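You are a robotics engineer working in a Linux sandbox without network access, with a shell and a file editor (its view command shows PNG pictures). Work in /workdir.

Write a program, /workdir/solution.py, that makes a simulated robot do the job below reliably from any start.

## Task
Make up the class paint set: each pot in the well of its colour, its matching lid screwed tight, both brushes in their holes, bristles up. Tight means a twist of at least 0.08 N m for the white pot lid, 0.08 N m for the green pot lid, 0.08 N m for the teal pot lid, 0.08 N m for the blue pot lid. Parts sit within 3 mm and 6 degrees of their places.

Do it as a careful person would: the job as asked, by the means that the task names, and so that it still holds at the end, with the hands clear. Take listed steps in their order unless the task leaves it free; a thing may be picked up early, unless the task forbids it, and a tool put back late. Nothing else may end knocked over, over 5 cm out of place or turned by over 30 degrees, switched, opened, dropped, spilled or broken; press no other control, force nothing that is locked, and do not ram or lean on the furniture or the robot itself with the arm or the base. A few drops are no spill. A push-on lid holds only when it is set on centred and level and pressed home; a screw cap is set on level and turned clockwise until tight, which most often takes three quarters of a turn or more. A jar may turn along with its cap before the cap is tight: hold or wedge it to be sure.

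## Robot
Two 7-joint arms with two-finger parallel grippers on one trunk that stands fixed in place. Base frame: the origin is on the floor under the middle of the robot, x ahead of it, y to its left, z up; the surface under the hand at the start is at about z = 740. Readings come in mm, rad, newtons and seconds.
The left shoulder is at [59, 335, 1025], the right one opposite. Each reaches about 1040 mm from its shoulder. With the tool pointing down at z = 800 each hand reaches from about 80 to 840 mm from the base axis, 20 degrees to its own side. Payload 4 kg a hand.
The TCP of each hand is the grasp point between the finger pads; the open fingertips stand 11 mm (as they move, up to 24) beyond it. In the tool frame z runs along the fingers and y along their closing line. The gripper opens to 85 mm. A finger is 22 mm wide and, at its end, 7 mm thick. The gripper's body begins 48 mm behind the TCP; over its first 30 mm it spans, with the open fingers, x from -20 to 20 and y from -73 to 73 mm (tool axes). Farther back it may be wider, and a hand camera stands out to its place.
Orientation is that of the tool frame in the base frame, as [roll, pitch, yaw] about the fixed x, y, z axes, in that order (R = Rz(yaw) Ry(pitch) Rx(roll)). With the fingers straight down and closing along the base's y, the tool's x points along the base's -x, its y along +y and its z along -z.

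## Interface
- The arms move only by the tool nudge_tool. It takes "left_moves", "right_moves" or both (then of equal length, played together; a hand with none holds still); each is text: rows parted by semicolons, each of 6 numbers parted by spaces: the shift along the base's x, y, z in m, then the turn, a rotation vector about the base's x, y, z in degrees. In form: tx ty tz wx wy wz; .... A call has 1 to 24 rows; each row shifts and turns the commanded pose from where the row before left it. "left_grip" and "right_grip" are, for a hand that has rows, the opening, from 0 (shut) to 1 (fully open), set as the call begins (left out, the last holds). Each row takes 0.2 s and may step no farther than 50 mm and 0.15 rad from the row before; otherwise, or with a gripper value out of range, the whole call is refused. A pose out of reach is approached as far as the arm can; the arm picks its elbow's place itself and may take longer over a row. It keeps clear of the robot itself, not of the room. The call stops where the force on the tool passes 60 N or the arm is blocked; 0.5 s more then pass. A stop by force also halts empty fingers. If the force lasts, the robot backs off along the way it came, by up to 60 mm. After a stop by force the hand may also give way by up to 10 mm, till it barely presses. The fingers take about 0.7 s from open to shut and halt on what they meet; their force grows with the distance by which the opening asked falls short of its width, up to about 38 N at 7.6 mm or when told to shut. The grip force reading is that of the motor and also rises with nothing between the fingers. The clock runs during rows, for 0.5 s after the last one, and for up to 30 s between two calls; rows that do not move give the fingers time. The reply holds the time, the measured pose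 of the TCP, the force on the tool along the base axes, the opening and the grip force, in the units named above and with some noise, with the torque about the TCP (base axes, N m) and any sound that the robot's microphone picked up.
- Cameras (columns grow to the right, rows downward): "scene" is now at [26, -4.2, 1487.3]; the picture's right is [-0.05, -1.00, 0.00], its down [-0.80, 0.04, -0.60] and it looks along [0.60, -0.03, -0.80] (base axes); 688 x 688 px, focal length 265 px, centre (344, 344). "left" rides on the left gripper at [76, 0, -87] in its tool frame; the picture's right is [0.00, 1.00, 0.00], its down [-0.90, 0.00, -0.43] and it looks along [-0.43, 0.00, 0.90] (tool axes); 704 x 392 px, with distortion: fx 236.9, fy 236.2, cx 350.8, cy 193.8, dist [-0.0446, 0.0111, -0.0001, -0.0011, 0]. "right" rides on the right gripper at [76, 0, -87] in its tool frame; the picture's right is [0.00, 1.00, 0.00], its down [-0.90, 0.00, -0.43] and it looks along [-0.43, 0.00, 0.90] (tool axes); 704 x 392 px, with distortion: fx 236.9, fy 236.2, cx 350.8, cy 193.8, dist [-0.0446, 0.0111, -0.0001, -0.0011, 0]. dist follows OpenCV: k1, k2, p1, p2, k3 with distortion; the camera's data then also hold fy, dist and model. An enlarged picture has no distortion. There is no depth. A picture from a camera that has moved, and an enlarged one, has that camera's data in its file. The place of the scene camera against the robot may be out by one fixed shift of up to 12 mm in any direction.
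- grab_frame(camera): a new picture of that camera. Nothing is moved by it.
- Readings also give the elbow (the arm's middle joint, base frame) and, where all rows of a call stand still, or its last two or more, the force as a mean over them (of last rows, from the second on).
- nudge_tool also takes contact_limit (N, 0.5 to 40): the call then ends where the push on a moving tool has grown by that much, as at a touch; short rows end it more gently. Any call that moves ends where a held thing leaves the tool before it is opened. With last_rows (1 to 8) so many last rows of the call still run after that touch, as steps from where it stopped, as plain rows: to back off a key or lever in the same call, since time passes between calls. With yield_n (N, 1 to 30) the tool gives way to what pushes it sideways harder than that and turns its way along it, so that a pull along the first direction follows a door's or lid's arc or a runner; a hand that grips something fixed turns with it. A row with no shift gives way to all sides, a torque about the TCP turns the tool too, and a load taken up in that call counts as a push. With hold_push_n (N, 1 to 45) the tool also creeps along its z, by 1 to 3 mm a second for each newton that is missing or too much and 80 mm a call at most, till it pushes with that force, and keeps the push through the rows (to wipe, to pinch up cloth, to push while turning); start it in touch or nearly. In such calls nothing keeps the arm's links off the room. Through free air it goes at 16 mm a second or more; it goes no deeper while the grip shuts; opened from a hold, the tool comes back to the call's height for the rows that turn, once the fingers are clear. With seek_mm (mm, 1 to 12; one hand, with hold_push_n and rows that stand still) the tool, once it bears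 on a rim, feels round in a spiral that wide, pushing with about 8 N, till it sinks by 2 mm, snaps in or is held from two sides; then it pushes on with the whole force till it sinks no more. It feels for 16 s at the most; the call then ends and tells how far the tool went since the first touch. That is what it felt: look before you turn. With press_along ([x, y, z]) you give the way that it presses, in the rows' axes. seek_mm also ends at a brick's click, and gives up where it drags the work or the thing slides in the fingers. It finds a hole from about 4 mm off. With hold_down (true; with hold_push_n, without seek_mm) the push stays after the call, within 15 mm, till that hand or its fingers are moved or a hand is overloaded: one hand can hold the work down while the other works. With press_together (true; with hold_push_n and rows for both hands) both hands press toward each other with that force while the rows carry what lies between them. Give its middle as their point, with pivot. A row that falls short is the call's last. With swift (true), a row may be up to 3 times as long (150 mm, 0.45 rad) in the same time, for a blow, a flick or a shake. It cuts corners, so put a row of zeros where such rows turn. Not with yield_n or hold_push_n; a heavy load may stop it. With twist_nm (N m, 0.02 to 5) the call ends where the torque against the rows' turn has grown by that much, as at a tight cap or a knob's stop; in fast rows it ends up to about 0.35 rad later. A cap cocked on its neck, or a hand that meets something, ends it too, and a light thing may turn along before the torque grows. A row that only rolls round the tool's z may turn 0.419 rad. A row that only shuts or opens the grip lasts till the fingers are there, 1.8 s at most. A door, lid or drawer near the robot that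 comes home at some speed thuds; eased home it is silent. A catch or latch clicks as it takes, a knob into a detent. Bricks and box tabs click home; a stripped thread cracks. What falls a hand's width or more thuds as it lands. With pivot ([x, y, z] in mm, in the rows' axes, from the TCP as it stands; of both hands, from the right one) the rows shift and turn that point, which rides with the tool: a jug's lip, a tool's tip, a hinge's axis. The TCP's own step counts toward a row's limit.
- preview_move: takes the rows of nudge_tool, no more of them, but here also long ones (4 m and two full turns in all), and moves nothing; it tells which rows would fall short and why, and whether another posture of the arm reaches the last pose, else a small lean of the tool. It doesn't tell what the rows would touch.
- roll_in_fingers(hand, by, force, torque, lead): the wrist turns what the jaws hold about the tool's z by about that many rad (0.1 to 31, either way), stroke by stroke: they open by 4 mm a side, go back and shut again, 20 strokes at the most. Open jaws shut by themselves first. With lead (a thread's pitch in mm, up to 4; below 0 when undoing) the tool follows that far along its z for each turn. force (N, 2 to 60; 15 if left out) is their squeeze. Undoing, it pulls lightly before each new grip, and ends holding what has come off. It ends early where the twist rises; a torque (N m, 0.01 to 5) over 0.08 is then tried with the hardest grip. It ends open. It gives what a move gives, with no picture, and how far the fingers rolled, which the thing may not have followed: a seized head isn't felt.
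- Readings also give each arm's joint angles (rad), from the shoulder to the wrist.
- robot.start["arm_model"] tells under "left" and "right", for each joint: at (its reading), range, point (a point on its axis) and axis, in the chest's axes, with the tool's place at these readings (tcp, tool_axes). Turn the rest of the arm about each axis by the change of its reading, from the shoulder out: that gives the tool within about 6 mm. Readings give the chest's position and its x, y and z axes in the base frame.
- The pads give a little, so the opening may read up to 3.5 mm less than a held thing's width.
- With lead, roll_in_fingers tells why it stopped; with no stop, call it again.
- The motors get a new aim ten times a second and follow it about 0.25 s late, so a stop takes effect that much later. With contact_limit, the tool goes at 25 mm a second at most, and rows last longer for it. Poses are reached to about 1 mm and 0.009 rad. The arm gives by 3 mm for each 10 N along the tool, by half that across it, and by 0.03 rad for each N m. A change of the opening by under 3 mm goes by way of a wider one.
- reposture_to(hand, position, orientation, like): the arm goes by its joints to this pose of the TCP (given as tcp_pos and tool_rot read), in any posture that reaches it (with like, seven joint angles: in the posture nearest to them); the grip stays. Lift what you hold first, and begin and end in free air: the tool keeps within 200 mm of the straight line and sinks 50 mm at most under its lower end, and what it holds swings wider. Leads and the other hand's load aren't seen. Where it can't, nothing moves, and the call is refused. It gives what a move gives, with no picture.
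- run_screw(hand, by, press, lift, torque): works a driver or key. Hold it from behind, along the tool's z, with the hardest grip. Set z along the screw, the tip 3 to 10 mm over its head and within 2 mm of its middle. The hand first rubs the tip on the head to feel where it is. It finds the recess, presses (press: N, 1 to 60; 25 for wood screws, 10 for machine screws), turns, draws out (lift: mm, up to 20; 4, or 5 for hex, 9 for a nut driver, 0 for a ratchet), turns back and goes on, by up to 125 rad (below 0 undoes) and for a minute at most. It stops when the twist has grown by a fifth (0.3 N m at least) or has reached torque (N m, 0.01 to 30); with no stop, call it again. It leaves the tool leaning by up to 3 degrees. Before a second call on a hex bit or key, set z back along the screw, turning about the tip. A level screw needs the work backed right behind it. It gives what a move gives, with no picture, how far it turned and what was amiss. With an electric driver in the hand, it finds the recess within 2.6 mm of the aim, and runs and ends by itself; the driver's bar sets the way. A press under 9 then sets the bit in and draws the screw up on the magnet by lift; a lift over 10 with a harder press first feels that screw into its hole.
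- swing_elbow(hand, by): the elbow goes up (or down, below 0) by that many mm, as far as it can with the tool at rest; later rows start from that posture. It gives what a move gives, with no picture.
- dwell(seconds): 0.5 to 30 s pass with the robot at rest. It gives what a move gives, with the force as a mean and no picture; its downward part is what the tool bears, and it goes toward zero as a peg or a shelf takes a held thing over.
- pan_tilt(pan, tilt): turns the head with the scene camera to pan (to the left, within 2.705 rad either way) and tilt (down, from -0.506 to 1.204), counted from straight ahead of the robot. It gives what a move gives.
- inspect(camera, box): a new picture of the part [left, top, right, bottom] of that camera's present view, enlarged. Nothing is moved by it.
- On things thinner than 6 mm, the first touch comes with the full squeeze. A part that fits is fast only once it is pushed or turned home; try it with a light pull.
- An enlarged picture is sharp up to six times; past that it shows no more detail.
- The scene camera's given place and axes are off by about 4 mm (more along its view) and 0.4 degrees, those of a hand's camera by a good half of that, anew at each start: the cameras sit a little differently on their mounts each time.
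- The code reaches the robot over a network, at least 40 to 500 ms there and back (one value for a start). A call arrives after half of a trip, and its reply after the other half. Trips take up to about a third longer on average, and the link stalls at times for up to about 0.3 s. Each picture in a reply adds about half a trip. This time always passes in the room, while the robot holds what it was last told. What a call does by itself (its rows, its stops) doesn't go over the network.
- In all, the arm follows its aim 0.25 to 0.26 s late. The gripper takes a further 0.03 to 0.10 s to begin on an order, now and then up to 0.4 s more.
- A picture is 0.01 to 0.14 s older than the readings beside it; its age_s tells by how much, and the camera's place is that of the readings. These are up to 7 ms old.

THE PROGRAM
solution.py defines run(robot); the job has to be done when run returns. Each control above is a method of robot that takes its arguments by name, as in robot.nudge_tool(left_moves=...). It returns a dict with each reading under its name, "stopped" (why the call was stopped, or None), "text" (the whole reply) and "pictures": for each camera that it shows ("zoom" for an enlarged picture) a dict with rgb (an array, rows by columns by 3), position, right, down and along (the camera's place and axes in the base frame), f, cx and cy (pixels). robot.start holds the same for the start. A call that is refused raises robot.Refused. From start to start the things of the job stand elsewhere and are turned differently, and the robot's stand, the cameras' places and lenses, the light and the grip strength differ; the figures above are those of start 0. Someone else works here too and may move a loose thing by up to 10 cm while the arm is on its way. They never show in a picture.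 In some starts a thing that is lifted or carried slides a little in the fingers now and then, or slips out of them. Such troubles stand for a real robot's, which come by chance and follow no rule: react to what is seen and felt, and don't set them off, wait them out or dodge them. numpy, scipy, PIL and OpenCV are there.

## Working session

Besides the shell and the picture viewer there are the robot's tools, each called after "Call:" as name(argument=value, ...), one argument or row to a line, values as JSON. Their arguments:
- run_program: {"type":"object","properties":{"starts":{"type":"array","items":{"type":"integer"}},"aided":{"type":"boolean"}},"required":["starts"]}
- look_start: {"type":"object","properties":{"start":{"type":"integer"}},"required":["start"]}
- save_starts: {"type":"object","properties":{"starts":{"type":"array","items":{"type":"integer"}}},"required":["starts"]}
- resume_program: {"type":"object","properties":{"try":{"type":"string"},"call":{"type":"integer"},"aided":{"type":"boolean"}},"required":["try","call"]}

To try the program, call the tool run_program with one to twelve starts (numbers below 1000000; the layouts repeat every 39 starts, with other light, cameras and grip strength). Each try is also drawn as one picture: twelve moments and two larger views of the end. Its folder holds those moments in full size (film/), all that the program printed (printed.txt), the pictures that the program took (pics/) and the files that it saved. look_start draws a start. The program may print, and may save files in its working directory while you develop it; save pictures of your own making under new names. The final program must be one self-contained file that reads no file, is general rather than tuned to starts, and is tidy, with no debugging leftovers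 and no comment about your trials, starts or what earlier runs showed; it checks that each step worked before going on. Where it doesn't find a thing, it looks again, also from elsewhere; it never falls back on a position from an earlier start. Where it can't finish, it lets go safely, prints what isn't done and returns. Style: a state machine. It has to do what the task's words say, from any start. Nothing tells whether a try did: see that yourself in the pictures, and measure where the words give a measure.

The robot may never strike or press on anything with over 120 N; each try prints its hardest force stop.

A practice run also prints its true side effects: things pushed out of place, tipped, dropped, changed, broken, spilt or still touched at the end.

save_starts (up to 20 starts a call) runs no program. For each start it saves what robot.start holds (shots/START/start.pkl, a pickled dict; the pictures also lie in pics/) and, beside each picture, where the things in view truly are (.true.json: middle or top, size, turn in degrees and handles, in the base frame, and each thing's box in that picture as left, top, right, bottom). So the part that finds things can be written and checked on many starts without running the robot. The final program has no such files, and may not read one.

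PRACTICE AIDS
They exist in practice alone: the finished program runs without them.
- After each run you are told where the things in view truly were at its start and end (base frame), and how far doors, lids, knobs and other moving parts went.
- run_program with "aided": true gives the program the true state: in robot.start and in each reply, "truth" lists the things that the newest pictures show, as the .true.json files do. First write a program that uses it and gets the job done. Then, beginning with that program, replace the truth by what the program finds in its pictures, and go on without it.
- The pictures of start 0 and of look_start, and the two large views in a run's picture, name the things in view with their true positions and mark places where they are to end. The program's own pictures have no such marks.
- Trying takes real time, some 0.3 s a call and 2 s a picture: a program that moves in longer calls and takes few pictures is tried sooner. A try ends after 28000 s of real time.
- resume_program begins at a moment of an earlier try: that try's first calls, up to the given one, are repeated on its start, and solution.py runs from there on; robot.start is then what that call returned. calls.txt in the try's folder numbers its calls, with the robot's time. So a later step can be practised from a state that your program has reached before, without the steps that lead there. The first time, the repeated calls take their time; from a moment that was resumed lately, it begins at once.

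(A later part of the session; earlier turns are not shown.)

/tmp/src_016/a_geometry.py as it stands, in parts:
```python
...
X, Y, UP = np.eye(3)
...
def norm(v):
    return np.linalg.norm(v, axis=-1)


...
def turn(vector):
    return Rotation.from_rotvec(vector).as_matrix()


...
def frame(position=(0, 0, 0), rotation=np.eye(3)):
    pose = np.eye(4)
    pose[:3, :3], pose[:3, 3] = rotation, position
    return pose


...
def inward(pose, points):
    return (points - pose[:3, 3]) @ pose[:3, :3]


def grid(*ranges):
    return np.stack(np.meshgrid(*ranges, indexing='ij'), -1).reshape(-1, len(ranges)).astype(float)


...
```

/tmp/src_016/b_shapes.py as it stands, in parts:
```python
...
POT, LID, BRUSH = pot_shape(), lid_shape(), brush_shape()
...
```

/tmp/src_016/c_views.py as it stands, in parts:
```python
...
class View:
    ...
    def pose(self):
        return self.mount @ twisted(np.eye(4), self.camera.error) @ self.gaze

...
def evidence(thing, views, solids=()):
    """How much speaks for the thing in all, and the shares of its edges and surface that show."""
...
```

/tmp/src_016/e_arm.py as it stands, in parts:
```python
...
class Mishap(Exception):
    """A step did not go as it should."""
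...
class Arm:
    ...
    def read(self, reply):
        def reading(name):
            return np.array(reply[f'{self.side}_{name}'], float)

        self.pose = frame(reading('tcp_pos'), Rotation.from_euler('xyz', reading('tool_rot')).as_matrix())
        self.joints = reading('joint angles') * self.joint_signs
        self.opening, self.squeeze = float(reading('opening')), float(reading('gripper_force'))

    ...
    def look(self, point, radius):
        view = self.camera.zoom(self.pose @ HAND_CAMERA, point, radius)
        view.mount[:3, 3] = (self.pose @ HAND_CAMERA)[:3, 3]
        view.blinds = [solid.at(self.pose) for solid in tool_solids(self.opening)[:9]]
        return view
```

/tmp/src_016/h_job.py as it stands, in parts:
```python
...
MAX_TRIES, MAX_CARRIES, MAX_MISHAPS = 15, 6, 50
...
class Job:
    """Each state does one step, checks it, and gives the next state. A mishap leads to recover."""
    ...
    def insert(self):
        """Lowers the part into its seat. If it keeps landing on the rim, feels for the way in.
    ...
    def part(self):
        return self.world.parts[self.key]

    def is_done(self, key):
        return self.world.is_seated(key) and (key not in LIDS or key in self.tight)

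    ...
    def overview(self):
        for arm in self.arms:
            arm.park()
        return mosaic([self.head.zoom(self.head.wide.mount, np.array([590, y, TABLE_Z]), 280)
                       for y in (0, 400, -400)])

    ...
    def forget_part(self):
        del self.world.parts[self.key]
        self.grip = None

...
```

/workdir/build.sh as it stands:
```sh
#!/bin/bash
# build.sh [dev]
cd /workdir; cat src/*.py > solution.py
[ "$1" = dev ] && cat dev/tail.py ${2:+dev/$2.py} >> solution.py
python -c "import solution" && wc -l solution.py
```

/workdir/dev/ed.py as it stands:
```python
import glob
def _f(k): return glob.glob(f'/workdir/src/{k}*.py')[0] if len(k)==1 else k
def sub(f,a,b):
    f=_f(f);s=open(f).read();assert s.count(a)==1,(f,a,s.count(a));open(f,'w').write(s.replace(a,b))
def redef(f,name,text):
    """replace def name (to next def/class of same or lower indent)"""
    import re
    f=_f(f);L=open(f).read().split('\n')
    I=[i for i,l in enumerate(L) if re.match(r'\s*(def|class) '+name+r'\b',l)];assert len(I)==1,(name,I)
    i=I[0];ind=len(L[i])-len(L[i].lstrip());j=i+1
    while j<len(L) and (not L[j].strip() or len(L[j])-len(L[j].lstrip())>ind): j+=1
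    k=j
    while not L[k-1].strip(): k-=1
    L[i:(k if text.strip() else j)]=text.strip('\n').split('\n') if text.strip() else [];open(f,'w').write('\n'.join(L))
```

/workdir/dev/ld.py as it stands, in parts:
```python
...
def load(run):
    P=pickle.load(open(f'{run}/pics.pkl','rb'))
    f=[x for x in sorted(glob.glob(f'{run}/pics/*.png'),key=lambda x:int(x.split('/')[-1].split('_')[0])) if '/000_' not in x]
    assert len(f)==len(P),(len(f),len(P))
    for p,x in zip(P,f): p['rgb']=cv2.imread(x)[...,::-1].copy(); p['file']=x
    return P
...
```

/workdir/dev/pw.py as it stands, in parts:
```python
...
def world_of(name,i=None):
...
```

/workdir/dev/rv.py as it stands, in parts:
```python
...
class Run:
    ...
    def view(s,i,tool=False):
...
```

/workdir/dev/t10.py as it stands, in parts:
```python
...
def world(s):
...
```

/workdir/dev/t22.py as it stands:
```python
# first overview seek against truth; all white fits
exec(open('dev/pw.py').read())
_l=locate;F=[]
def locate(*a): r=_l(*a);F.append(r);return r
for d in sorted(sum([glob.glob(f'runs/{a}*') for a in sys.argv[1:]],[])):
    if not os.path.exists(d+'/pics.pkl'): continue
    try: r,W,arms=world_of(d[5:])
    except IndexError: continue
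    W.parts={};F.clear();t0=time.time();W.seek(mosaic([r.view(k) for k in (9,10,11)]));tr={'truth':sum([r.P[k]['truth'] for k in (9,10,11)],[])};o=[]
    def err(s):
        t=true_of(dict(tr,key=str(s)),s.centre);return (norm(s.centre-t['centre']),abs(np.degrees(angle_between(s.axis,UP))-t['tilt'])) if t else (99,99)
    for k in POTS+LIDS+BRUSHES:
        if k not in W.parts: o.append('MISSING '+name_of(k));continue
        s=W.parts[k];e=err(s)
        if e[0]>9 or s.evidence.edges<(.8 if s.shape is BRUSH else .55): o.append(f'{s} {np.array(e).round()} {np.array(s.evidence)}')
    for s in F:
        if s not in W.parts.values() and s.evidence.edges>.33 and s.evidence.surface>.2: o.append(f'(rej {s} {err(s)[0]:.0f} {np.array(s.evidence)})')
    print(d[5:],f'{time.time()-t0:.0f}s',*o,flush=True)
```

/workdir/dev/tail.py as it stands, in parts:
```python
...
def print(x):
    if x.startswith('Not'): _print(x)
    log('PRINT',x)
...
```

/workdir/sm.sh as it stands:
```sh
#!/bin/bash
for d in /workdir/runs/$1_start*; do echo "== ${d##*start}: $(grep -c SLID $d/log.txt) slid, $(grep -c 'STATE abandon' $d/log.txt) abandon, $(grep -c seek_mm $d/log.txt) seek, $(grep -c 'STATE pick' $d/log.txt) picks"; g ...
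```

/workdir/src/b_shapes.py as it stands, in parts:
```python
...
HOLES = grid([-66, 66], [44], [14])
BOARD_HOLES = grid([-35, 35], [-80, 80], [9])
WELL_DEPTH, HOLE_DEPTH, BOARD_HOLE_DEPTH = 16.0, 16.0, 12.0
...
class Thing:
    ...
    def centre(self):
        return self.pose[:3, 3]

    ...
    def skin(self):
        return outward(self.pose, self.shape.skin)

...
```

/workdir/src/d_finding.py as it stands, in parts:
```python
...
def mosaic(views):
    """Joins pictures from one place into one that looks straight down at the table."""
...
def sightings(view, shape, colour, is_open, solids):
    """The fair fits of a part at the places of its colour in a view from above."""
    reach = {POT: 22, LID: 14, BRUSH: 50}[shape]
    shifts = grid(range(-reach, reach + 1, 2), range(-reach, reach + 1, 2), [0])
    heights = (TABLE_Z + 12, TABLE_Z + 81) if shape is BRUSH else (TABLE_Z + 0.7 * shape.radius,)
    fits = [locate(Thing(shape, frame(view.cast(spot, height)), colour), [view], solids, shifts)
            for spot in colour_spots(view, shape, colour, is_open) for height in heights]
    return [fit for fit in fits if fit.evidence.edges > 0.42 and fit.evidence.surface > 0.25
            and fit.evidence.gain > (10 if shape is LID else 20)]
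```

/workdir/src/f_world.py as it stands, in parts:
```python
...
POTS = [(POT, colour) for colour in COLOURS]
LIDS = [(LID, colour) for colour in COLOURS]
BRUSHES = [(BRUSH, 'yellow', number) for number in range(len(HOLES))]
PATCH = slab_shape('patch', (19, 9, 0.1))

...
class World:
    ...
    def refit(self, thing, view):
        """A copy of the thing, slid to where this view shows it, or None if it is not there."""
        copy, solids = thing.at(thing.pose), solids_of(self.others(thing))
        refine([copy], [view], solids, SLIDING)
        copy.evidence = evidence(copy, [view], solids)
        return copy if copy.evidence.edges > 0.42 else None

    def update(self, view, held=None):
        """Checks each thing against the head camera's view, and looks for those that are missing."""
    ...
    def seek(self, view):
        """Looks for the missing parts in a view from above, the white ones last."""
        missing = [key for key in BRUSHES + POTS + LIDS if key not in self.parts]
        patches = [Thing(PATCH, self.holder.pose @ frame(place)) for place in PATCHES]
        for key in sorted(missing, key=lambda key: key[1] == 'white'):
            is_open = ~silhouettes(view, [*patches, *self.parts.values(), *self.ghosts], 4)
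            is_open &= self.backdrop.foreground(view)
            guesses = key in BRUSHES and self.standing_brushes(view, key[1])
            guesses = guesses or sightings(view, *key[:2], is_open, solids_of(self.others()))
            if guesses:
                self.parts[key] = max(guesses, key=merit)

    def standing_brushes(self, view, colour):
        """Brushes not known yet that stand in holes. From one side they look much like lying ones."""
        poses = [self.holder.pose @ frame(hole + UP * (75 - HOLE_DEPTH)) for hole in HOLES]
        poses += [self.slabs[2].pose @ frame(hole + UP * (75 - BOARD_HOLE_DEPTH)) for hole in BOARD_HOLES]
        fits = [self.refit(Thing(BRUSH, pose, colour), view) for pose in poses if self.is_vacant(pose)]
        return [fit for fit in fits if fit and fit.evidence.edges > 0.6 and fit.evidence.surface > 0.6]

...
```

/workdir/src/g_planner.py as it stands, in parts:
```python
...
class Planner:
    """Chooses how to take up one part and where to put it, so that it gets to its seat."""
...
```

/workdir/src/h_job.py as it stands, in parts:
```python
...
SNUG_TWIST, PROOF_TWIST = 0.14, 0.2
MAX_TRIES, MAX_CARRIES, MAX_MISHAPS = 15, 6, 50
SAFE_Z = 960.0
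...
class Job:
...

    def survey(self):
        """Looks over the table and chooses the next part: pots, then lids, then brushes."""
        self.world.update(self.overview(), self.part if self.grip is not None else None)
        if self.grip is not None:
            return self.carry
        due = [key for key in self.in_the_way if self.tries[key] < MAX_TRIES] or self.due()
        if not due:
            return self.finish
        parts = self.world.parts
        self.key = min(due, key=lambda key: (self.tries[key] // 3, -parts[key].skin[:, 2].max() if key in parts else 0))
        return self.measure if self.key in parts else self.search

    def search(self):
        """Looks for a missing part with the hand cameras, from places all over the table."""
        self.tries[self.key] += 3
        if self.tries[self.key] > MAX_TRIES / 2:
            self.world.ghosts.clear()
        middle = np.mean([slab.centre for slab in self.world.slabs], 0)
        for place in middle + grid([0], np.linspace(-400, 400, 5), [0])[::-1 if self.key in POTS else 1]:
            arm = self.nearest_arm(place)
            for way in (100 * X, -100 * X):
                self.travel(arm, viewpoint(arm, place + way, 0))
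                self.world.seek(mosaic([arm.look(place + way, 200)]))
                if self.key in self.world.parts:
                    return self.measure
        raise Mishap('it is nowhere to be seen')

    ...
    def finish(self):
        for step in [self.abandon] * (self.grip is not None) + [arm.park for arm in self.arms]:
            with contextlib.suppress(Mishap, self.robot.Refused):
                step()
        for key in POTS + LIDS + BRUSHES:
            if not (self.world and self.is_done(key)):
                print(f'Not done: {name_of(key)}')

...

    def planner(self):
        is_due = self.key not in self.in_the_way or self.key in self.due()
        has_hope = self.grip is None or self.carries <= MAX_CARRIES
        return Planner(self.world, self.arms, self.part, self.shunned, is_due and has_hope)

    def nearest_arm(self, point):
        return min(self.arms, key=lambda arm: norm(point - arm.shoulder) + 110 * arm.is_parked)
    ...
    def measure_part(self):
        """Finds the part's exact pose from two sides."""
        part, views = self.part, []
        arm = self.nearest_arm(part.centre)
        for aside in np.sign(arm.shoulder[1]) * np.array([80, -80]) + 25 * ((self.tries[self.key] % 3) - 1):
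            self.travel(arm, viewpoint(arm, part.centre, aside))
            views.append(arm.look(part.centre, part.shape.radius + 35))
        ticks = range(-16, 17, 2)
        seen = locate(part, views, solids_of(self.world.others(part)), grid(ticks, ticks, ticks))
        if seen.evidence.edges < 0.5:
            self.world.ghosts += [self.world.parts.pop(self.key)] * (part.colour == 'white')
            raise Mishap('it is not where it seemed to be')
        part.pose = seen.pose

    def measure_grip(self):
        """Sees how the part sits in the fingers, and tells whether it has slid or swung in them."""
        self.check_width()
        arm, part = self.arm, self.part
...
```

```bash
cd /workdir && python - <<'E'
s=open('dev/t22.py').read()
s=s.replace("""    for s in F:
        if s not in W.parts.values() and s.evidence.edges>.33 and s.evidence.surface>.2: o.append(f'(rej {s} {err(s)[0]:.0f} {np.array(s.evidence)})')
    print(d[5:],f'{time.time()-t0:.0f}s',*o,flush=True)""","""    if any(s.shape is BRUSH for s in F): o.append('brush by sighting')
    if o: print(d[5:],f'{time.time()-t0:.0f}s',*o,flush=True)""")
open('dev/t22.py','w').write(s)
E
cat > /tmp/a.py <<'E'
exec(open('dev/pw.py').read())
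r,W,arms=world_of('016_start11');m=mosaic([r.view(k) for k in (9,10,11)])
print([inward(W.slabs[2].pose,W.parts[k].centre) for k in BRUSHES]);W.parts={}
for h in BOARD_HOLES:
    f=W.refit(Thing(BRUSH,W.slabs[2].pose@frame(h+UP*63),'yellow'),m);print(f and (f.centre,f.evidence))
E
python /tmp/a.py
```

```text
[array([-30.62, -81.04,  72.  ]), array([ 39.4 , -81.25,  72.  ])]
None
None
None
None
```

```bash
cd /workdir && cat > /tmp/a.py <<'E'
exec(open('dev/pw.py').read())
for d in sorted(glob.glob('runs/01[56]_*')):
    P=pickle.load(open(d+'/pics.pkl','rb'));th=P[12]['things'];T=sum([p['truth'] for p in P[:12]],[]);o=[]
    for n,c,p in th[1:3]:
        t=[t for t in T if t['name']==n][0];o+=[(p[:2,3]-t['centre'][:2]).round(0),t['size']]
    L=frame(t['centre'],turn(UP*np.radians(t['yaw'])))
    print(d[5:],*o,sorted({tuple(inward(L,np.array(t['centre']))[:2].round().tolist()) for t in T if 'brush' in t['name']}))
E
python /tmp/a.py | sed -E 's/\.0//g; s/ +/ /g'
```

```text
015_start2 [-0. 0.] [200, 220, 12] [-0. 1.] [200, 220, 18] [(-40, 80), (30, 80)]
015_start20 [-0. 0.] [200, 220, 12] [0. 0.] [200, 220, 18] [(-40, 80), (30, 80)]
015_start22 [-1. 0.] [200, 220, 12] [0. 1.] [200, 220, 18] [(-40, 80), (30, 80)]
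015_start25 [-0. -0.] [200, 220, 12] [-1. 0.] [200, 220, 18] [(-40, 80), (30, 80)]
015_start27 [-1. 1.] [200, 220, 12] [0. 1.] [200, 220, 18] [(-40, 80), (31, 79)]
015_start29 [1. 0.] [200, 220, 12] [0. 0.] [200, 220, 18] [(-39, 80), (31, 81)]
015_start33 [-0. 1.] [200, 220, 12] [0. 1.] [200, 220, 18] [(-41, 79), (30, 80)]
015_start34 [-1. -0.] [200, 220, 12] [-0. -0.] [200, 220, 18] [(-40, 79), (31, 79)]
015_start35 [-0. -0.] [200, 220, 12] [-1. 0.] [200, 220, 18] [(-40, 80), (30, 80)]
015_start36 [0. 0.] [200, 220, 12] [0. 1.] [200, 220, 18] [(-41, 81), (29, 80)]
015_start5 [-0. -1.] [200, 220, 12] [-0. 0.] [200, 220, 18] [(-41, 80), (30, 81)]
015_start7 [-0. 0.] [200, 220, 12] [-1. 1.] [200, 220, 18] [(-41, 80), (29, 79)]
016_start11 [-0. 0.] [200, 220, 12] [-1. 1.] [200, 220, 18] [(-40, 80), (30, 80)]
016_start12 [-0. -1.] [200, 220, 12] [-1. -0.] [200, 220, 18] [(-41, 80), (29, 80)]
016_start15 [-0. -0.] [200, 220, 12] [0. 1.] [200, 220, 18] [(-41, 80), (30, 80)]
016_start16 [-0. 0.] [200, 220, 12] [0. 1.] [200, 220, 18] [(-40, 80), (30, 80)]
016_start17 [-1. 1.] [200, 220, 12] [1. 1.] [200, 220, 18] [(-40, 80), (30, 80)]
016_start18 [-2. 0.] [200, 220, 12] [0. 1.] [200, 220, 18] [(-39, 80), (31, 80)]
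016_start19 [ 0. -1.] [200, 220, 12] [0. 0.] [200, 220, 18] [(-40, 80), (30, 80)]
016_start23 [-0. -0.] [200, 220, 12] [-1. 0.] [200, 220, 18] [(-40, 79), (31, 80)]
016_start24 [-0. -1.] [200, 220, 12] [1. 0.] [200, 220, 18] [(-39, 80), (31, 80)]
016_start6 [ 0. -1.] [200, 220, 12] [-0. 0.] [200, 220, 18] [(-40, 80), (30, 80)]
016_start8 [-0. -0.] [200, 220, 12] [1. 0.] [200, 220, 18] [(-40, 80), (29, 80)]
016_start9 [ 0. -1.] [200, 220, 12] [ 1. -0.] [200, 220, 18] [(-39, 80), (31, 80)]
```

```bash
cd /workdir && python - <<'E'
import sys;sys.path.insert(0,'dev')
from ed import *
sub('b',"BOARD_HOLES = grid([-35, 35], [-80, 80], [9])","BOARD_HOLES = grid([-40, 30], [80], [9])")
sub('f',"""        poses += [self.slabs[2].pose @ frame(hole + UP * (75 - BOARD_HOLE_DEPTH)) for hole in BOARD_HOLES]
""","""        poses += [self.slabs[2].pose @ frame(hole * (side, side, 1) + UP * (75 - BOARD_HOLE_DEPTH))
                  for hole in BOARD_HOLES for side in (-1, 1)]
""")
sub('d',"fit.evidence.edges > 0.42 and fit.evidence.surface","fit.evidence.edges > 0.38 and fit.evidence.surface")
sub('h',"""        if seen.evidence.edges < 0.5:
            self.world.ghosts += [self.world.parts.pop(self.key)] * (part.colour == 'white')
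            raise Mishap('it is not where it seemed to be')
""","""        if seen.evidence.edges < 0.5:
            self.forget_part()
            self.world.seek(mosaic([arm.look(part.centre, 200)]))
            if self.key not in self.world.parts or norm(self.part.centre - part.centre) < 10:
                self.world.parts.pop(self.key, None)
                self.world.ghosts += [part] * (part.colour == 'white')
            raise Mishap('it is not where it seemed to be')
""")
redef('h','planner','''
    def planner(self):
        has_seat = self.key not in LIDS or self.is_done((POT, self.part.colour))
        has_hope = self.grip is None or self.carries <= MAX_CARRIES
        return Planner(self.world, self.arms, self.part, self.shunned, has_seat and has_hope)
''')
redef('h','survey','''
    def survey(self):
        """Looks over the table and chooses the next part: pots, then lids, then brushes."""
        self.world.update(self.overview(), self.part if self.grip is not None else None)
        if self.grip is not None:
            return self.carry
        parts = self.world.parts
        unseen = [key for key in PARTS if key not in parts and self.tries[key] < 3]
        due = unseen or [key for key in self.in_the_way if self.tries[key] < MAX_TRIES] or self.due()
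        if not due:
            return self.finish
        heights = {key: part.skin[:, 2].max() for key, part in parts.items()}
        self.key = min(due, key=lambda key: (self.tries[key] // 3, -heights.get(key, 0)))
        return self.measure if self.key in parts else self.search
''')
sub('h',"""                if self.key in self.world.parts:
                    return self.measure
""","""                if self.key in self.world.parts:
                    return self.measure if self.key in self.due() else self.survey
""")
sub('h',"        for key in POTS + LIDS + BRUSHES:\n","        for key in PARTS:\n")
sub('f',"PATCH = slab_shape","PARTS = BRUSHES + POTS + LIDS\nPATCH = slab_shape")
sub('f',"[key for key in BRUSHES + POTS + LIDS if key not in self.parts]","[key for key in PARTS if key not in self.parts]")
sub('h',"MAX_TRIES, MAX_CARRIES, MAX_MISHAPS = 15, 6, 50","MAX_TRIES, MAX_CARRIES, MAX_MISHAPS = 20, 6, 60")
E
export OMP_NUM_THREADS=1; (timeout 570 python dev/t22.py 015 012 > /tmp/o1 2>&1 &) ; timeout 570 python dev/t22.py 016 | cut -c1-200; sleep 100; cat /tmp/o1 | cut -c1-200
```

```text
016_start12 16s white pot [3. 6.] [32.1   0.41  0.63]
016_start15 15s teal lid [14.  8.] [47.15  0.81  0.94]
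016_start23 17s white lid [10.  1.] [40.8   0.79  0.9 ]
016_start6 14s white pot [1. 1.] [33.47  0.55  0.55]
016_start8 15s white pot [2. 0.] [41.94  0.51  0.73]
012_start1 24s white pot [2. 1.] [45.62  0.52  0.81]
012_start10 17s white pot [1. 0.] [43.61  0.5   0.79]
012_start21 17s white pot [1. 3.] [24.67  0.49  0.39]
012_start3 17s blue lid [13.  8.] [47.5   0.83  0.94]
012_start31 16s white pot [1. 0.] [42.95  0.54  0.81]
015_start20 14s white pot [5. 2.] [45.06  0.54  0.73] white lid [29.  3.] [22.71  0.72  0.57]
015_start29 15s white lid [10.  2.] [33.47  0.76  0.88]
015_start36 15s white pot [1. 0.] [52.14  0.54  0.8 ]

```

```bash
cd /workdir && cat > dev/x2.py <<'E'
# test: lay the brushes down once, in two layouts, to practise picking them up
_pl=Job.planner;_laid=set()
def _planner(s):
    c=s.world.holder.centre[:2]
    if s.key in BRUSHES and s.grip is not None and s.tries[s.key]==1 and min(norm(c-np.array([(475,53),(648,70)])))<8:
        return Planner(s.world,s.arms,s.part,s.shunned,False)
    return _pl(s)
Job.planner=_planner
E
./build.sh dev x2
```

```text
1750 solution.py
```

Call:
run_program(
  starts=[26,28,30,32,37,38,39,53,47,51,62,50],
  aided=true,
)

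```text
start 26: the program ran to its end; ended at 1047 s after 646 calls; force stops 0; side effects: none; picture: runs/017_start26/film.png
truly, at the start (base frame, mm): paint pot holder middle [585.0, -1.0, 754.0], turned -177.0 degrees; white enamel pot middle [518.0, 148.0, 766.0], turned 56.0 degrees; green enamel pot middle [661.0, 338.0, 778.0], turned 172.0 degrees; teal enamel pot middle [663.0, 174.0, 766.0], turned -97.0 degrees; blue enamel pot middle [789.0, 386.0, 758.0], turned 155.0 degrees; chubby yellow brush middle [738.0, -295.0, 821.0], turned -90.0 degrees; chubby yellow brush middle [738.0, -225.0, 821.0], turned -90.0 degrees; white pot lid middle [786.0, -245.0, 746.0], turned 78.0 degrees; green pot lid middle [671.0, -334.0, 764.0], turned 72.0 degrees; teal pot lid middle [500.0, -213.0, 746.0], turned -57.0 degrees; blue pot lid middle [626.0, -211.0, 764.0], turned -113.0 degrees; lid board middle [658.0, -265.0, 749.0], turned -90.0 degrees; pot board middle [642.0, 353.0, 746.0], turned -88.0 degrees
truly, at the end (base frame, mm): paint pot holder middle [585.0, -1.0, 754.0], turned -177.0 degrees; white enamel pot middle [683.0, 16.0, 778.0], turned 91.0 degrees; green enamel pot middle [617.0, 13.0, 778.0], turned -179.0 degrees; teal enamel pot middle [551.0, 10.0, 778.0], turned -88.0 degrees; blue enamel pot middle [485.0, 6.0, 778.0], turned 1.0 degrees; chubby yellow brush middle [652.0, -42.0, 827.0], turned -68.0 degrees; chubby yellow brush middle [520.0, -49.0, 827.0], turned -69.0 degrees; white pot lid middle [683.0, 16.0, 801.0], turned -153.0 degrees; green pot lid middle [617.0, 13.0, 801.0], turned -78.0 degrees; teal pot lid middle [551.0, 10.0, 801.0], turned 134.0 degrees; blue pot lid middle [485.0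, 6.0, 801.0], turned 80.0 degrees; pot board middle [642.0, 353.0, 746.0], turned -88.0 degrees; lid board middle [658.0, -265.0, 749.0], turned -90.0 degrees

start 28: the program ran to its end; ended at 1153 s after 573 calls; force stops 0; side effects: none; picture: runs/017_start28/film.png
truly, at the start (base frame, mm): paint pot holder middle [495.0, 77.0, 754.0], turned 137.0 degrees; white enamel pot middle [629.0, 504.0, 758.0], turned -25.0 degrees; green enamel pot middle [502.0, 400.0, 778.0], turned -100.0 degrees; teal enamel pot middle [540.0, 342.0, 778.0], turned 95.0 degrees; blue enamel pot middle [638.0, 212.0, 758.0], turned -103.0 degrees; chubby yellow brush middle [714.0, -253.0, 821.0], turned -84.0 degrees; chubby yellow brush middle [706.0, -184.0, 821.0], turned -84.0 degrees; white pot lid middle [460.0, -110.0, 746.0], turned 108.0 degrees; green pot lid middle [541.0, -326.0, 764.0], turned 44.0 degrees; teal pot lid middle [569.0, -213.0, 764.0], turned 169.0 degrees; blue pot lid middle [697.0, -113.0, 756.0], turned 144.0 degrees; lid board middle [631.0, -232.0, 749.0], turned -84.0 degrees; pot board middle [608.0, 355.0, 746.0], turned -90.0 degrees; orange t-shirt middle [867.0, -308.0, 781.0], its own corners (two of the hem, then the upper outer ends) [[849.0, -340.0, 745.0], [856.0, -280.0, 746.0], [838.0, -212.0, 745.0], [902.0, -372.0, 745.0]], the middle of its top edge [860.0, -275.0, 802.0], 16% lying open
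truly, at the end (base frame, mm): paint pot holder middle [492.0, 78.0, 754.0], turned 137.0 degrees; white enamel pot middle [573.0, 18.0, 778.0], turned -45.0 degrees; green enamel pot middle [524.0, 64.0, 778.0], turned -135.0 degrees; teal enamel pot middle [476.0, 109.0, 778.0], turned 45.0 degrees; blue enamel pot middle [429.0, 154.0, 778.0], turned -45.0 degrees; chubby yellow brush middle [510.0, 1.0, 827.0], turned -58.0 degrees; chubby yellow brush middle [414.0, 91.0, 827.0], turned -57.0 degrees; white pot lid middle [573.0, 18.0, 801.0], turned -47.0 degrees; green pot lid middle [524.0, 64.0, 801.0], turned -85.0 degrees; teal pot lid middle [476.0, 109.0, 801.0], turned 15.0 degrees; blue pot lid middle [429.0, 154.0, 801.0], turned 4.0 degrees; pot board middle [608.0, 355.0, 746.0], turned -90.0 degrees; lid board middle [631.0, -232.0, 749.0], turned -84.0 degrees

start 30: the program ran to its end; ended at 817 s after 526 calls; force stops 0; side effects: none; picture: runs/017_start30/film.png
truly, at the start (base frame, mm): paint pot holder middle [608.0, 34.0, 754.0], turned -100.0 degrees; white enamel pot middle [556.0, 336.0, 778.0], turned -92.0 degrees; green enamel pot middle [702.0, 240.0, 778.0], turned 109.0 degrees; teal enamel pot middle [584.0, 392.0, 778.0], turned -97.0 degrees; blue enamel pot middle [467.0, 180.0, 766.0], turned -101.0 degrees; chubby yellow brush middle [691.0, -292.0, 821.0], turned -81.0 degrees; chubby yellow brush middle [680.0, -223.0, 821.0], turned -81.0 degrees; white pot lid middle [479.0, -64.0, 746.0], turned -77.0 degrees; green pot lid middle [644.0, -256.0, 764.0], turned -168.0 degrees; teal pot lid middle [446.0, -354.0, 746.0], turned -69.0 degrees; blue pot lid middle [548.0, -365.0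, 764.0], turned -80.0 degrees; lid board middle [607.0, -275.0, 749.0], turned -81.0 degrees; pot board middle [608.0, 305.0, 746.0], turned -90.0 degrees; leaflet middle [861.0, 29.0, 873.0], turned -88.0 degrees
truly, at the end (base frame, mm): paint pot holder middle [608.0, 34.0, 754.0], turned -100.0 degrees; white enamel pot middle [612.0, 134.0, 778.0], turned -101.0 degrees; green enamel pot middle [601.0, 69.0, 778.0], turned 79.0 degrees; teal enamel pot middle [590.0, 4.0, 778.0], turned 169.0 degrees; blue enamel pot middle [579.0, -61.0, 778.0], turned -101.0 degrees; chubby yellow brush middle [661.0, 92.0, 827.0], turned -53.0 degrees; chubby yellow brush middle [640.0, -38.0, 827.0], turned -65.0 degrees; white pot lid middle [612.0, 134.0, 801.0], turned 124.0 degrees; green pot lid middle [601.0, 69.0, 801.0], turned 34.0 degrees; teal pot lid middle [590.0, 4.0, 801.0], turned 146.0 degrees; blue pot lid middle [579.0, -61.0, 801.0], turned 117.0 degrees; pot board middle [608.0, 305.0, 746.0], turned -90.0 degrees; lid board middle [607.0, -275.0, 749.0], turned -81.0 degrees

start 32: the program ran to its end; ended at 1146 s after 780 calls; force stops 0; side effects: none; picture: runs/017_start32/film.png
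truly, at the start (base frame, mm): paint pot holder middle [563.0, -75.0, 754.0], turned -7.0 degrees; white enamel pot middle [447.0, 260.0, 758.0], turned -79.0 degrees; green enamel pot middle [712.0, 202.0, 778.0], turned -149.0 degrees; teal enamel pot middle [440.0, 86.0, 766.0], turned -105.0 degrees; blue enamel pot middle [521.0, 163.0, 778.0], turned -110.0 degrees; chubby yellow brush middle [657.0, -390.0, 821.0], turned -94.0 degrees; chubby yellow brush middle [661.0, -320.0, 821.0], turned -94.0 degrees; white pot lid middle [701.0, -344.0, 756.0], turned -23.0 degrees; green pot lid middle [522.0, -314.0, 764.0], turned -100.0 degrees; teal pot lid middle [680.0, -464.0, 756.0], turned -138.0 degrees; blue pot lid middle [592.0, -490.0, 746.0], turned -161.0 degrees; pot board middle [617.0, 213.0, 746.0], turned -86.0 degrees; lid board middle [579.0, -355.0, 749.0], turned -94.0 degrees; leaflet middle [861.0, -90.0, 873.0], turned -91.0 degrees
truly, at the end (base frame, mm): paint pot holder middle [562.0, -74.0, 754.0], turned -7.0 degrees; white enamel pot middle [462.0, -73.0, 778.0], turned 83.0 degrees; green enamel pot middle [528.0, -82.0, 778.0], turned -99.0 degrees; teal enamel pot middle [593.0, -89.0, 778.0], turned 171.0 degrees; blue enamel pot middle [659.0, -97.0, 778.0], turned 171.0 degrees; chubby yellow brush middle [501.0, -22.0, 827.0], turned -32.0 degrees; chubby yellow brush middle [632.0, -37.0, 827.0], turned -70.0 degrees; white pot lid middle [753.0, -421.0, 746.0], turned -114.0 degrees; green pot lid middle [528.0, -82.0, 801.0], turned 99.0 degrees; teal pot lid middle [593.0, -89.0, 801.0], turned 161.0 degrees; blue pot lid middle [659.0, -97.0, 801.0], turned 100.0 degrees; lid board middle [579.0, -355.0, 749.0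], turned -94.0 degrees; pot board middle [617.0, 213.0, 746.0], turned -86.0 degrees
Not done: white lid

start 37: the program ran to its end; ended at 823 s after 552 calls; force stops 0; side effects: none; picture: runs/017_start37/film.png
truly, at the start (base frame, mm): paint pot holder middle [592.0, 6.0, 754.0], turned -99.0 degrees; white enamel pot middle [605.0, 378.0, 778.0], turned -162.0 degrees; green enamel pot middle [620.0, 266.0, 778.0], turned 116.0 degrees; teal enamel pot middle [449.0, 292.0, 766.0], turned -118.0 degrees; blue enamel pot middle [598.0, 178.0, 758.0], turned 38.0 degrees; chubby yellow brush middle [676.0, -301.0, 821.0], turned -78.0 degrees; chubby yellow brush middle [661.0, -232.0, 821.0], turned -78.0 degrees; white pot lid middle [517.0, -416.0, 756.0], turned 2.0 degrees; green pot lid middle [728.0, -75.0, 746.0], turned 173.0 degrees; teal pot lid middle [693.0, -354.0, 764.0], turned 117.0 degrees; blue pot lid middle [441.0, -111.0, 746.0], turned 150.0 degrees; pot board middle [616.0, 308.0, 746.0], turned -91.0 degrees; lid board middle [592.0, -289.0, 749.0], turned -78.0 degrees; leaflet middle [874.0, 29.0, 873.0], turned -90.0 degrees
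truly, at the end (base frame, mm): paint pot holder middle [592.0, 6.0, 754.0], turned -99.0 degrees; white enamel pot middle [595.0, 105.0, 778.0], turned 169.0 degrees; green enamel pot middle [585.0, 40.0, 778.0], turned 79.0 degrees; teal enamel pot middle [575.0, -25.0, 778.0], turned -101.0 degrees; blue enamel pot middle [565.0, -90.0, 778.0], turned 80.0 degrees; chubby yellow brush middle [645.0, 64.0, 827.0], turned -36.0 degrees; chubby yellow brush middle [625.0, -67.0, 827.0], turned -70.0 degrees; white pot lid middle [595.0, 105.0, 801.0], turned -44.0 degrees; green pot lid middle [585.0, 40.0, 801.0], turned -139.0 degrees; teal pot lid middle [575.0, -25.0, 801.0], turned -3.0 degrees; blue pot lid middle [565.0, -90.0, 801.0], turned -38.0 degrees; lid board middle [592.0, -289.0, 749.0], turned -78.0 degrees; pot board middle [616.0, 308.0, 746.0], turned -91.0 degrees

start 38: the program ran to its end; ended at 861 s after 570 calls; force stops 0; side effects: none; picture: runs/017_start38/film.png
truly, at the start (base frame, mm): paint pot holder middle [598.0, 20.0, 754.0], turned -90.0 degrees; white enamel pot middle [727.0, 97.0, 766.0], turned -73.0 degrees; green enamel pot middle [640.0, 189.0, 758.0], turned 178.0 degrees; teal enamel pot middle [611.0, 328.0, 778.0], turned -140.0 degrees; blue enamel pot middle [484.0, 186.0, 766.0], turned 161.0 degrees; chubby yellow brush middle [707.0, -309.0, 821.0], turned -96.0 degrees; chubby yellow brush middle [714.0, -239.0, 821.0], turned -96.0 degrees; white pot lid middle [446.0, -66.0, 746.0], turned -54.0 degrees; green pot lid middle [475.0, -127.0, 746.0], turned -80.0 degrees; teal pot lid middle [576.0, -317.0, 764.0], turned -5.0 degrees; blue pot lid middle [695.0, -18.0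, 746.0], turned 84.0 degrees; lid board middle [630.0, -271.0, 749.0], turned -96.0 degrees; pot board middle [609.0, 316.0, 746.0], turned -87.0 degrees; leaflet middle [881.0, 7.0, 873.0], turned -89.0 degrees
truly, at the end (base frame, mm): paint pot holder middle [598.0, 20.0, 754.0], turned -90.0 degrees; white enamel pot middle [586.0, 119.0, 778.0], turned -92.0 degrees; green enamel pot middle [586.0, 53.0, 778.0], turned -2.0 degrees; teal enamel pot middle [586.0, -13.0, 778.0], turned 179.0 degrees; blue enamel pot middle [586.0, -79.0, 778.0], turned 88.0 degrees; chubby yellow brush middle [641.0, -46.0, 827.0], turned -69.0 degrees; chubby yellow brush middle [642.0, 86.0, 827.0], turned -78.0 degrees; white pot lid middle [586.0, 119.0, 801.0], turned 149.0 degrees; green pot lid middle [586.0, 53.0, 801.0], turned 117.0 degrees; teal pot lid middle [586.0, -13.0, 801.0], turned -159.0 degrees; blue pot lid middle [586.0, -79.0, 801.0], turned -83.0 degrees; pot board middle [609.0, 316.0, 746.0], turned -87.0 degrees; lid board middle [630.0, -271.0, 749.0], turned -96.0 degrees

start 39: the program ran to its end; ended at 998 s after 551 calls; force stops 0; side effects: none; picture: runs/017_start39/film.png
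truly, at the start (base frame, mm): paint pot holder middle [598.0, -80.0, 754.0], turned -90.0 degrees; white enamel pot middle [469.0, 42.0, 766.0], turned -166.0 degrees; green enamel pot middle [716.0, 173.0, 778.0], turned -135.0 degrees; teal enamel pot middle [711.0, 32.0, 766.0], turned -26.0 degrees; blue enamel pot middle [564.0, 347.0, 766.0], turned 41.0 degrees; chubby yellow brush middle [658.0, -410.0, 821.0], turned -89.0 degrees; chubby yellow brush middle [657.0, -340.0, 821.0], turned -89.0 degrees; white pot lid middle [443.0, -19.0, 746.0], turned -129.0 degrees; green pot lid middle [495.0, -118.0, 746.0], turned -20.0 degrees; teal pot lid middle [466.0, -262.0, 746.0], turned -172.0 degrees; blue pot lid middle [713.0, -104.0, 746.0], turned -133.0 degrees; pot board middle [627.0, 184.0, 746.0], turned -92.0 degrees; lid board middle [577.0, -381.0, 749.0], turned -89.0 degrees; leaflet middle [858.0, -104.0, 873.0], turned -90.0 degrees
truly, at the end (base frame, mm): paint pot holder middle [598.0, -80.0, 754.0], turned -90.0 degrees; white enamel pot middle [586.0, 19.0, 778.0], turned -92.0 degrees; green enamel pot middle [586.0, -47.0, 778.0], turned -92.0 degrees; teal enamel pot middle [586.0, -113.0, 778.0], turned -91.0 degrees; blue enamel pot middle [586.0, -179.0, 778.0], turned -2.0 degrees; chubby yellow brush middle [642.0, -146.0, 827.0], turned -62.0 degrees; chubby yellow brush middle [642.0, -13.0, 827.0], turned -56.0 degrees; white pot lid middle [586.0, 19.0, 801.0], turned 68.0 degrees; green pot lid middle [586.0, -47.0, 801.0], turned 160.0 degrees; teal pot lid middle [586.0, -113.0, 801.0], turned 71.0 degrees; blue pot lid middle [586.0, -179.0, 801.0], turned -104.0 degrees; lid board middle [577.0, -381.0, 749.0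], turned -89.0 degrees

start 53: the program ran to its end; ended at 492 s after 380 calls; force stops 0; side effects: set pot teal is still touched; picture: runs/017_start53/film.png
truly, at the start (base frame, mm): paint pot holder middle [578.0, -24.0, 754.0], turned 172.0 degrees; white enamel pot middle [478.0, 349.0, 772.0], turned 129.0 degrees; green enamel pot middle [685.0, 158.0, 766.0], turned 171.0 degrees; teal enamel pot middle [456.0, 311.0, 758.0], turned -126.0 degrees; blue enamel pot middle [564.0, 404.0, 778.0], turned 36.0 degrees; chubby yellow brush middle [657.0, -329.0, 821.0], turned -98.0 degrees; chubby yellow brush middle [666.0, -260.0, 821.0], turned -98.0 degrees; white pot lid middle [485.0, -418.0, 746.0], turned 90.0 degrees; green pot lid middle [623.0, -150.0, 746.0], turned 70.0 degrees; teal pot lid middle [517.0, -237.0, 764.0], turned 146.0 degrees; blue pot lid middle [613.0, 111.0, 746.0], turned -33.0 degrees; pot board middle [608.0, 305.0, 746.0], turned -90.0 degrees; lid board middle [582.0, -289.0, 749.0], turned -98.0 degrees
truly, at the end (base frame, mm): paint pot holder middle [578.0, -24.0, 754.0], turned 172.0 degrees; white enamel pot middle [678.0, -26.0, 778.0], turned 173.0 degrees; green enamel pot middle [613.0, -17.0, 778.0], turned 172.0 degrees; teal enamel pot middle [550.0, -9.0, 983.0], turned 82.0 degrees; blue enamel pot middle [482.0, 1.0, 778.0], turned -8.0 degrees; chubby yellow brush middle [657.0, -329.0, 821.0], turned -98.0 degrees; chubby yellow brush middle [666.0, -260.0, 821.0], turned -98.0 degrees; white pot lid middle [485.0, -418.0, 746.0], turned 90.0 degrees; green pot lid middle [623.0, -150.0, 746.0], turned 70.0 degrees; teal pot lid middle [517.0, -237.0, 764.0], turned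 146.0 degrees; blue pot lid middle [613.0, 111.0, 746.0], turned -33.0 degrees; leaflet middle [868.0, 36.0, 873.0], turned -87.0 degrees; lid board middle [582.0, -289.0, 749.0], turned -98.0 degrees; pot board middle [608.0, 305.0, 746.0], turned -90.0 degrees
Not done: yellow brush
Not done: yellow brush
Not done: teal pot
Not done: white lid
Not done: green lid
Not done: teal lid
Not done: blue lid

start 47: the program ran to its end; ended at 1286 s after 925 calls; force stops 0; side effects: none; picture: runs/017_start47/film.png
truly, at the start (base frame, mm): paint pot holder middle [475.0, 53.0, 754.0], turned 156.0 degrees; white enamel pot middle [732.0, 95.0, 766.0], turned -35.0 degrees; green enamel pot middle [573.0, 303.0, 778.0], turned 84.0 degrees; teal enamel pot middle [515.0, 401.0, 778.0], turned 48.0 degrees; blue enamel pot middle [751.0, 313.0, 758.0], turned 75.0 degrees; chubby yellow brush middle [693.0, -267.0, 821.0], turned -94.0 degrees; chubby yellow brush middle [698.0, -197.0, 821.0], turned -94.0 degrees; white pot lid middle [682.0, -40.0, 746.0], turned -85.0 degrees; green pot lid middle [651.0, -250.0, 764.0], turned -157.0 degrees; teal pot lid middle [752.0, -326.0, 746.0], turned -73.0 degrees; blue pot lid middle [610.0, -318.0, 764.0], turned -172.0 degrees; pot board middle [598.0, 318.0, 746.0], turned -83.0 degrees; lid board middle [615.0, -232.0, 749.0], turned -94.0 degrees; leaflet middle [873.0, 67.0, 873.0], turned -90.0 degrees
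truly, at the end (base frame, mm): paint pot holder middle [472.0, 53.0, 754.0], turned 156.0 degrees; white enamel pot middle [567.0, 24.0, 778.0], turned -26.0 degrees; green enamel pot middle [507.0, 51.0, 778.0], turned 64.0 degrees; teal enamel pot middle [447.0, 77.0, 778.0], turned -26.0 degrees; blue enamel pot middle [386.0, 104.0, 778.0], turned -116.0 degrees; chubby yellow brush middle [515.0, -14.0, 827.0], turned -56.0 degrees; chubby yellow brush middle [394.0, 40.0, 827.0], turned -62.0 degrees; white pot lid middle [567.0, 24.0, 801.0], turned 107.0 degrees; green pot lid middle [507.0, 51.0, 801.0], turned 61.0 degrees; teal pot lid middle [447.0, 77.0, 801.0], turned 80.0 degrees; blue pot lid middle [386.0, 104.0, 801.0], turned 50.0 degrees; pot board middle [598.0, 318.0, 746.0], turned -83.0 degrees; lid board middle [615.0, -232.0, 749.0], turned -94.0 degrees

start 51: the program ran to its end; ended at 1233 s after 828 calls; force stops 0; side effects: none; picture: runs/017_start51/film.png
truly, at the start (base frame, mm): paint pot holder middle [492.0, 61.0, 754.0], turned -135.0 degrees; white enamel pot middle [502.0, 198.0, 758.0], turned 167.0 degrees; green enamel pot middle [712.0, 69.0, 766.0], turned 35.0 degrees; teal enamel pot middle [692.0, 318.0, 778.0], turned -99.0 degrees; blue enamel pot middle [526.0, 484.0, 766.0], turned -24.0 degrees; chubby yellow brush middle [686.0, -266.0, 821.0], turned -96.0 degrees; chubby yellow brush middle [693.0, -197.0, 821.0], turned -96.0 degrees; white pot lid middle [711.0, -337.0, 756.0], turned 47.0 degrees; green pot lid middle [447.0, -161.0, 746.0], turned 35.0 degrees; teal pot lid middle [534.0, -348.0, 746.0], turned 40.0 degrees; blue pot lid middle [626.0, -322.0, 764.0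], turned -50.0 degrees; pot board middle [608.0, 355.0, 746.0], turned -90.0 degrees; lid board middle [609.0, -229.0, 749.0], turned -96.0 degrees; leaflet middle [870.0, 72.0, 873.0], turned -91.0 degrees
truly, at the end (base frame, mm): paint pot holder middle [489.0, 59.0, 754.0], turned -135.0 degrees; white enamel pot middle [551.0, 137.0, 778.0], turned -46.0 degrees; green enamel pot middle [504.0, 91.0, 778.0], turned 43.0 degrees; teal enamel pot middle [457.0, 44.0, 778.0], turned -46.0 degrees; blue enamel pot middle [411.0, -3.0, 778.0], turned 134.0 degrees; chubby yellow brush middle [473.0, -19.0, 827.0], turned -68.0 degrees; chubby yellow brush middle [566.0, 74.0, 827.0], turned -64.0 degrees; white pot lid middle [551.0, 137.0, 801.0], turned -59.0 degrees; green pot lid middle [504.0, 91.0, 801.0], turned -134.0 degrees; teal pot lid middle [457.0, 44.0, 801.0], turned -164.0 degrees; blue pot lid middle [411.0, -3.0, 801.0], turned -151.0 degrees; pot board middle [608.0, 355.0, 746.0], turned -90.0 degrees; lid board middle [609.0, -229.0, 749.0], turned -96.0 degrees

start 62: the program ran to its end; ended at 2401 s after 1234 calls; force stops 10, the hardest at 87 N; side effects: set pot blue is still touched; picture: runs/017_start62/film.png
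truly, at the start (base frame, mm): paint pot holder middle [649.0, 25.0, 754.0], turned -72.0 degrees; white enamel pot middle [496.0, 116.0, 766.0], turned -64.0 degrees; green enamel pot middle [447.0, 392.0, 758.0], turned -102.0 degrees; teal enamel pot middle [604.0, 395.0, 778.0], turned -88.0 degrees; blue enamel pot middle [719.0, 450.0, 758.0], turned 152.0 degrees; chubby yellow brush middle [658.0, -296.0, 821.0], turned -96.0 degrees; chubby yellow brush middle [665.0, -227.0, 821.0], turned -96.0 degrees; white pot lid middle [463.0, -346.0, 756.0], turned 152.0 degrees; green pot lid middle [568.0, -287.0, 764.0], turned -44.0 degrees; teal pot lid middle [443.0, -59.0, 746.0], turned -25.0 degrees; blue pot lid middle [628.0, -409.0, 746.0], turned -131.0 degrees; lid board middle [582.0, -258.0, 749.0], turned -96.0 degrees; pot board middle [608.0, 305.0, 746.0], turned -90.0 degrees; leaflet middle [870.0, 48.0, 873.0], turned -90.0 degrees; orange t-shirt middle [867.0, -358.0, 781.0], its own corners (two of the hem, then the upper outer ends) [[849.0, -390.0, 745.0], [856.0, -330.0, 746.0], [838.0, -262.0, 745.0], [902.0, -422.0, 745.0]], the middle of its top edge [860.0, -325.0, 802.0], 16% lying open
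truly, at the end (base frame, mm): paint pot holder middle [641.0, 24.0, 754.0], turned -75.0 degrees; white enamel pot middle [604.0, 116.0, 778.0], turned -77.0 degrees; green enamel pot middle [621.0, 53.0, 778.0], turned -167.0 degrees; teal enamel pot middle [638.0, -11.0, 778.0], turned -165.0 degrees; blue enamel pot middle [410.0, 180.0, 783.0], turned 165.0 degrees; chubby yellow brush middle [658.0, -296.0, 821.0], turned -96.0 degrees; chubby yellow brush middle [665.0, -227.0, 821.0], turned -96.0 degrees; green pot lid middle [621.0, 53.0, 801.0], turned 136.0 degrees; teal pot lid middle [443.0, -59.0, 746.0], turned -25.0 degrees; blue pot lid middle [429.0, 161.0, 783.0], turned 44.0 degrees; pot board middle [608.0, 305.0, 746.0], turned -90.0 degrees; lid board middle [582.0, -258.0, 749.0], turned -96.0 degrees
.pose @ HAND_CAMERA, point, radius)
  File "solution.py", line 349, in zoom
    return View.of(self, self.robot.inspect(camera=self.name, box=box)['pictures']['zoom'])
                         ~~~~~~~~~~~~~~~~~~^^^^^^^^^^^^^^^^^^^^^^^^^^^
  File "solution.py", line 1693, in g
    if _T[0]>2400: raise RuntimeError('too long')
                   ^^^^^^^^^^^^^^^^^^^^^^^^^^^^^^
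RuntimeError: too long

start 50: the program ran to its end; ended at 2003 s after 1270 calls; force stops 0; side effects: none; picture: runs/017_start50/film.png
truly, at the start (base frame, mm): paint pot holder middle [648.0, 70.0, 754.0], turned -90.0 degrees; white enamel pot middle [544.0, 108.0, 766.0], turned -120.0 degrees; green enamel pot middle [510.0, 249.0, 766.0], turned 133.0 degrees; teal enamel pot middle [749.0, 390.0, 778.0], turned -169.0 degrees; blue enamel pot middle [763.0, 138.0, 766.0], turned 81.0 degrees; chubby yellow brush middle [737.0, -251.0, 821.0], turned -96.0 degrees; chubby yellow brush middle [745.0, -182.0, 821.0], turned -96.0 degrees; white pot lid middle [775.0, 18.0, 746.0], turned -166.0 degrees; green pot lid middle [575.0, -139.0, 764.0], turned 62.0 degrees; teal pot lid middle [596.0, -240.0, 764.0], turned -128.0 degrees; blue pot lid middle [501.0, -208.0, 746.0], turned -88.0 degrees; pot board middle [640.0, 356.0, 746.0], turned -88.0 degrees; lid board middle [661.0, -213.0, 749.0], turned -96.0 degrees
truly, at the end (base frame, mm): paint pot holder middle [648.0, 70.0, 754.0], turned -90.0 degrees; white enamel pot middle [401.0, -106.0, 758.0], turned 38.0 degrees; green enamel pot middle [636.0, 103.0, 778.0], turned 178.0 degrees; teal enamel pot middle [636.0, 38.0, 778.0], turned 179.0 degrees; blue enamel pot middle [636.0, -29.0, 778.0], turned -2.0 degrees; chubby yellow brush middle [692.0, 5.0, 827.0], turned -134.0 degrees; chubby yellow brush middle [693.0, 137.0, 827.0], turned -77.0 degrees; white pot lid middle [387.0, -88.0, 758.0], turned -142.0 degrees; green pot lid middle [636.0, 103.0, 801.0], turned -94.0 degrees; teal pot lid middle [636.0, 38.0, 801.0], turned 70.0 degrees; blue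 pot lid middle [636.0, -29.0, 801.0], turned 111.0 degrees; pot board middle [640.0, 356.0, 746.0], turned -88.0 degrees
Not done: white pot
Not done: white lid
```

```bash
cd /workdir && rm -rf /tmp/src_017 && cp -r src /tmp/src_017 && ./sm.sh 017 | cut -c1-150
```

```text
== 26: 0 slid, 0 abandon, 1 seek, 14 picks
 3 measure, white lid: it is not where it seemed to be
 1 pick, green pot: it has moved
 2 pick, white lid: no grip clears the things round it
== 28: 1 slid, 0 abandon, 1 seek, 11 picks
== 30: 0 slid, 0 abandon, 0 seek, 11 picks
 1 pick, green pot: it has moved
== 32: 1 slid, 0 abandon, 1 seek, 29 picks
 1 measure, white lid: it is not where it seemed to be
 1 pick, white lid: it has moved
 18 pick, white lid: no grip clears the things round it
== 37: 0 slid, 0 abandon, 0 seek, 11 picks
== 38: 0 slid, 0 abandon, 0 seek, 12 picks
 1 pick, blue pot: it has moved
== 39: 0 slid, 0 abandon, 0 seek, 11 picks
 1 pick, white pot: it has moved
== 47: 3 slid, 2 abandon, 1 seek, 16 picks
 1 carry, white pot: it is not in the fingers
 24 carry, yellow brush: there is no room to put it down
 1 pick, teal lid: no grip clears the things round it
== 50: 4 slid, 4 abandon, 0 seek, 22 picks
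 24 carry, yellow brush: there is no room to put it down
 4 measure, white pot: it is not where it seemed to be
 1 pick, yellow brush: it is not in the fingers
 3 pick, yellow brush: no grip clears the things round it
 2 search, white pot: it is nowhere to be seen
== 51: 6 slid, 1 abandon, 3 seek, 17 picks
 1 carry, teal pot: it is not in the fingers
 1 carry, teal pot: the held thing left the tool
 1 insert, blue lid: it does not go in
 1 pick, blue lid: it has moved
 1 put_down, blue lid: something is in its way
== 53: 2 slid, 1 abandon, 0 seek, 5 picks
 1 carry, teal pot: the arm cannot get there
 59 survey, teal pot: it found no way there; nothing moved
== 62: 16 slid, 6 abandon, 2 seek, 30 picks
 1 carry, blue lid: right hand out of reach, approached as far as the arm can
 1 carry, blue lid: the force on the tool passed its limit at 74 N (the readings are from after the stop)
 1 insert, blue lid: the holder has moved
 1 measure, blue lid: it is not where it seemed to be
 3 pick, blue pot: it has moved
 1 pick, blue pot: no grip clears the things round it
 1 pick, blue pot: the arm cannot get there
 1 pick, white pot: it has moved
 1 put_down, blue lid: the force on the tool passed its limit at 69 N (the readings are from after the stop)
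 3 put_down, blue lid: the force on the tool passed its limit at 70 N (the readings are from after the stop)
 1 put_down, blue lid: the force on the tool passed its limit at 75 N (the readings are from after the stop)
 1 put_down, blue lid: the force on the tool passed its limit at 78 N (the readings are from after the stop)
 1 put_down, blue lid: the force on the tool passed its limit at 83 N (the readings are from after the stop)
 1 put_down, blue lid: the force on the tool passed its limit at 86 N (the readings are from after the stop)
 1 put_down, blue lid: the force on the tool passed its limit at 87 N (the readings are from after the stop)
```

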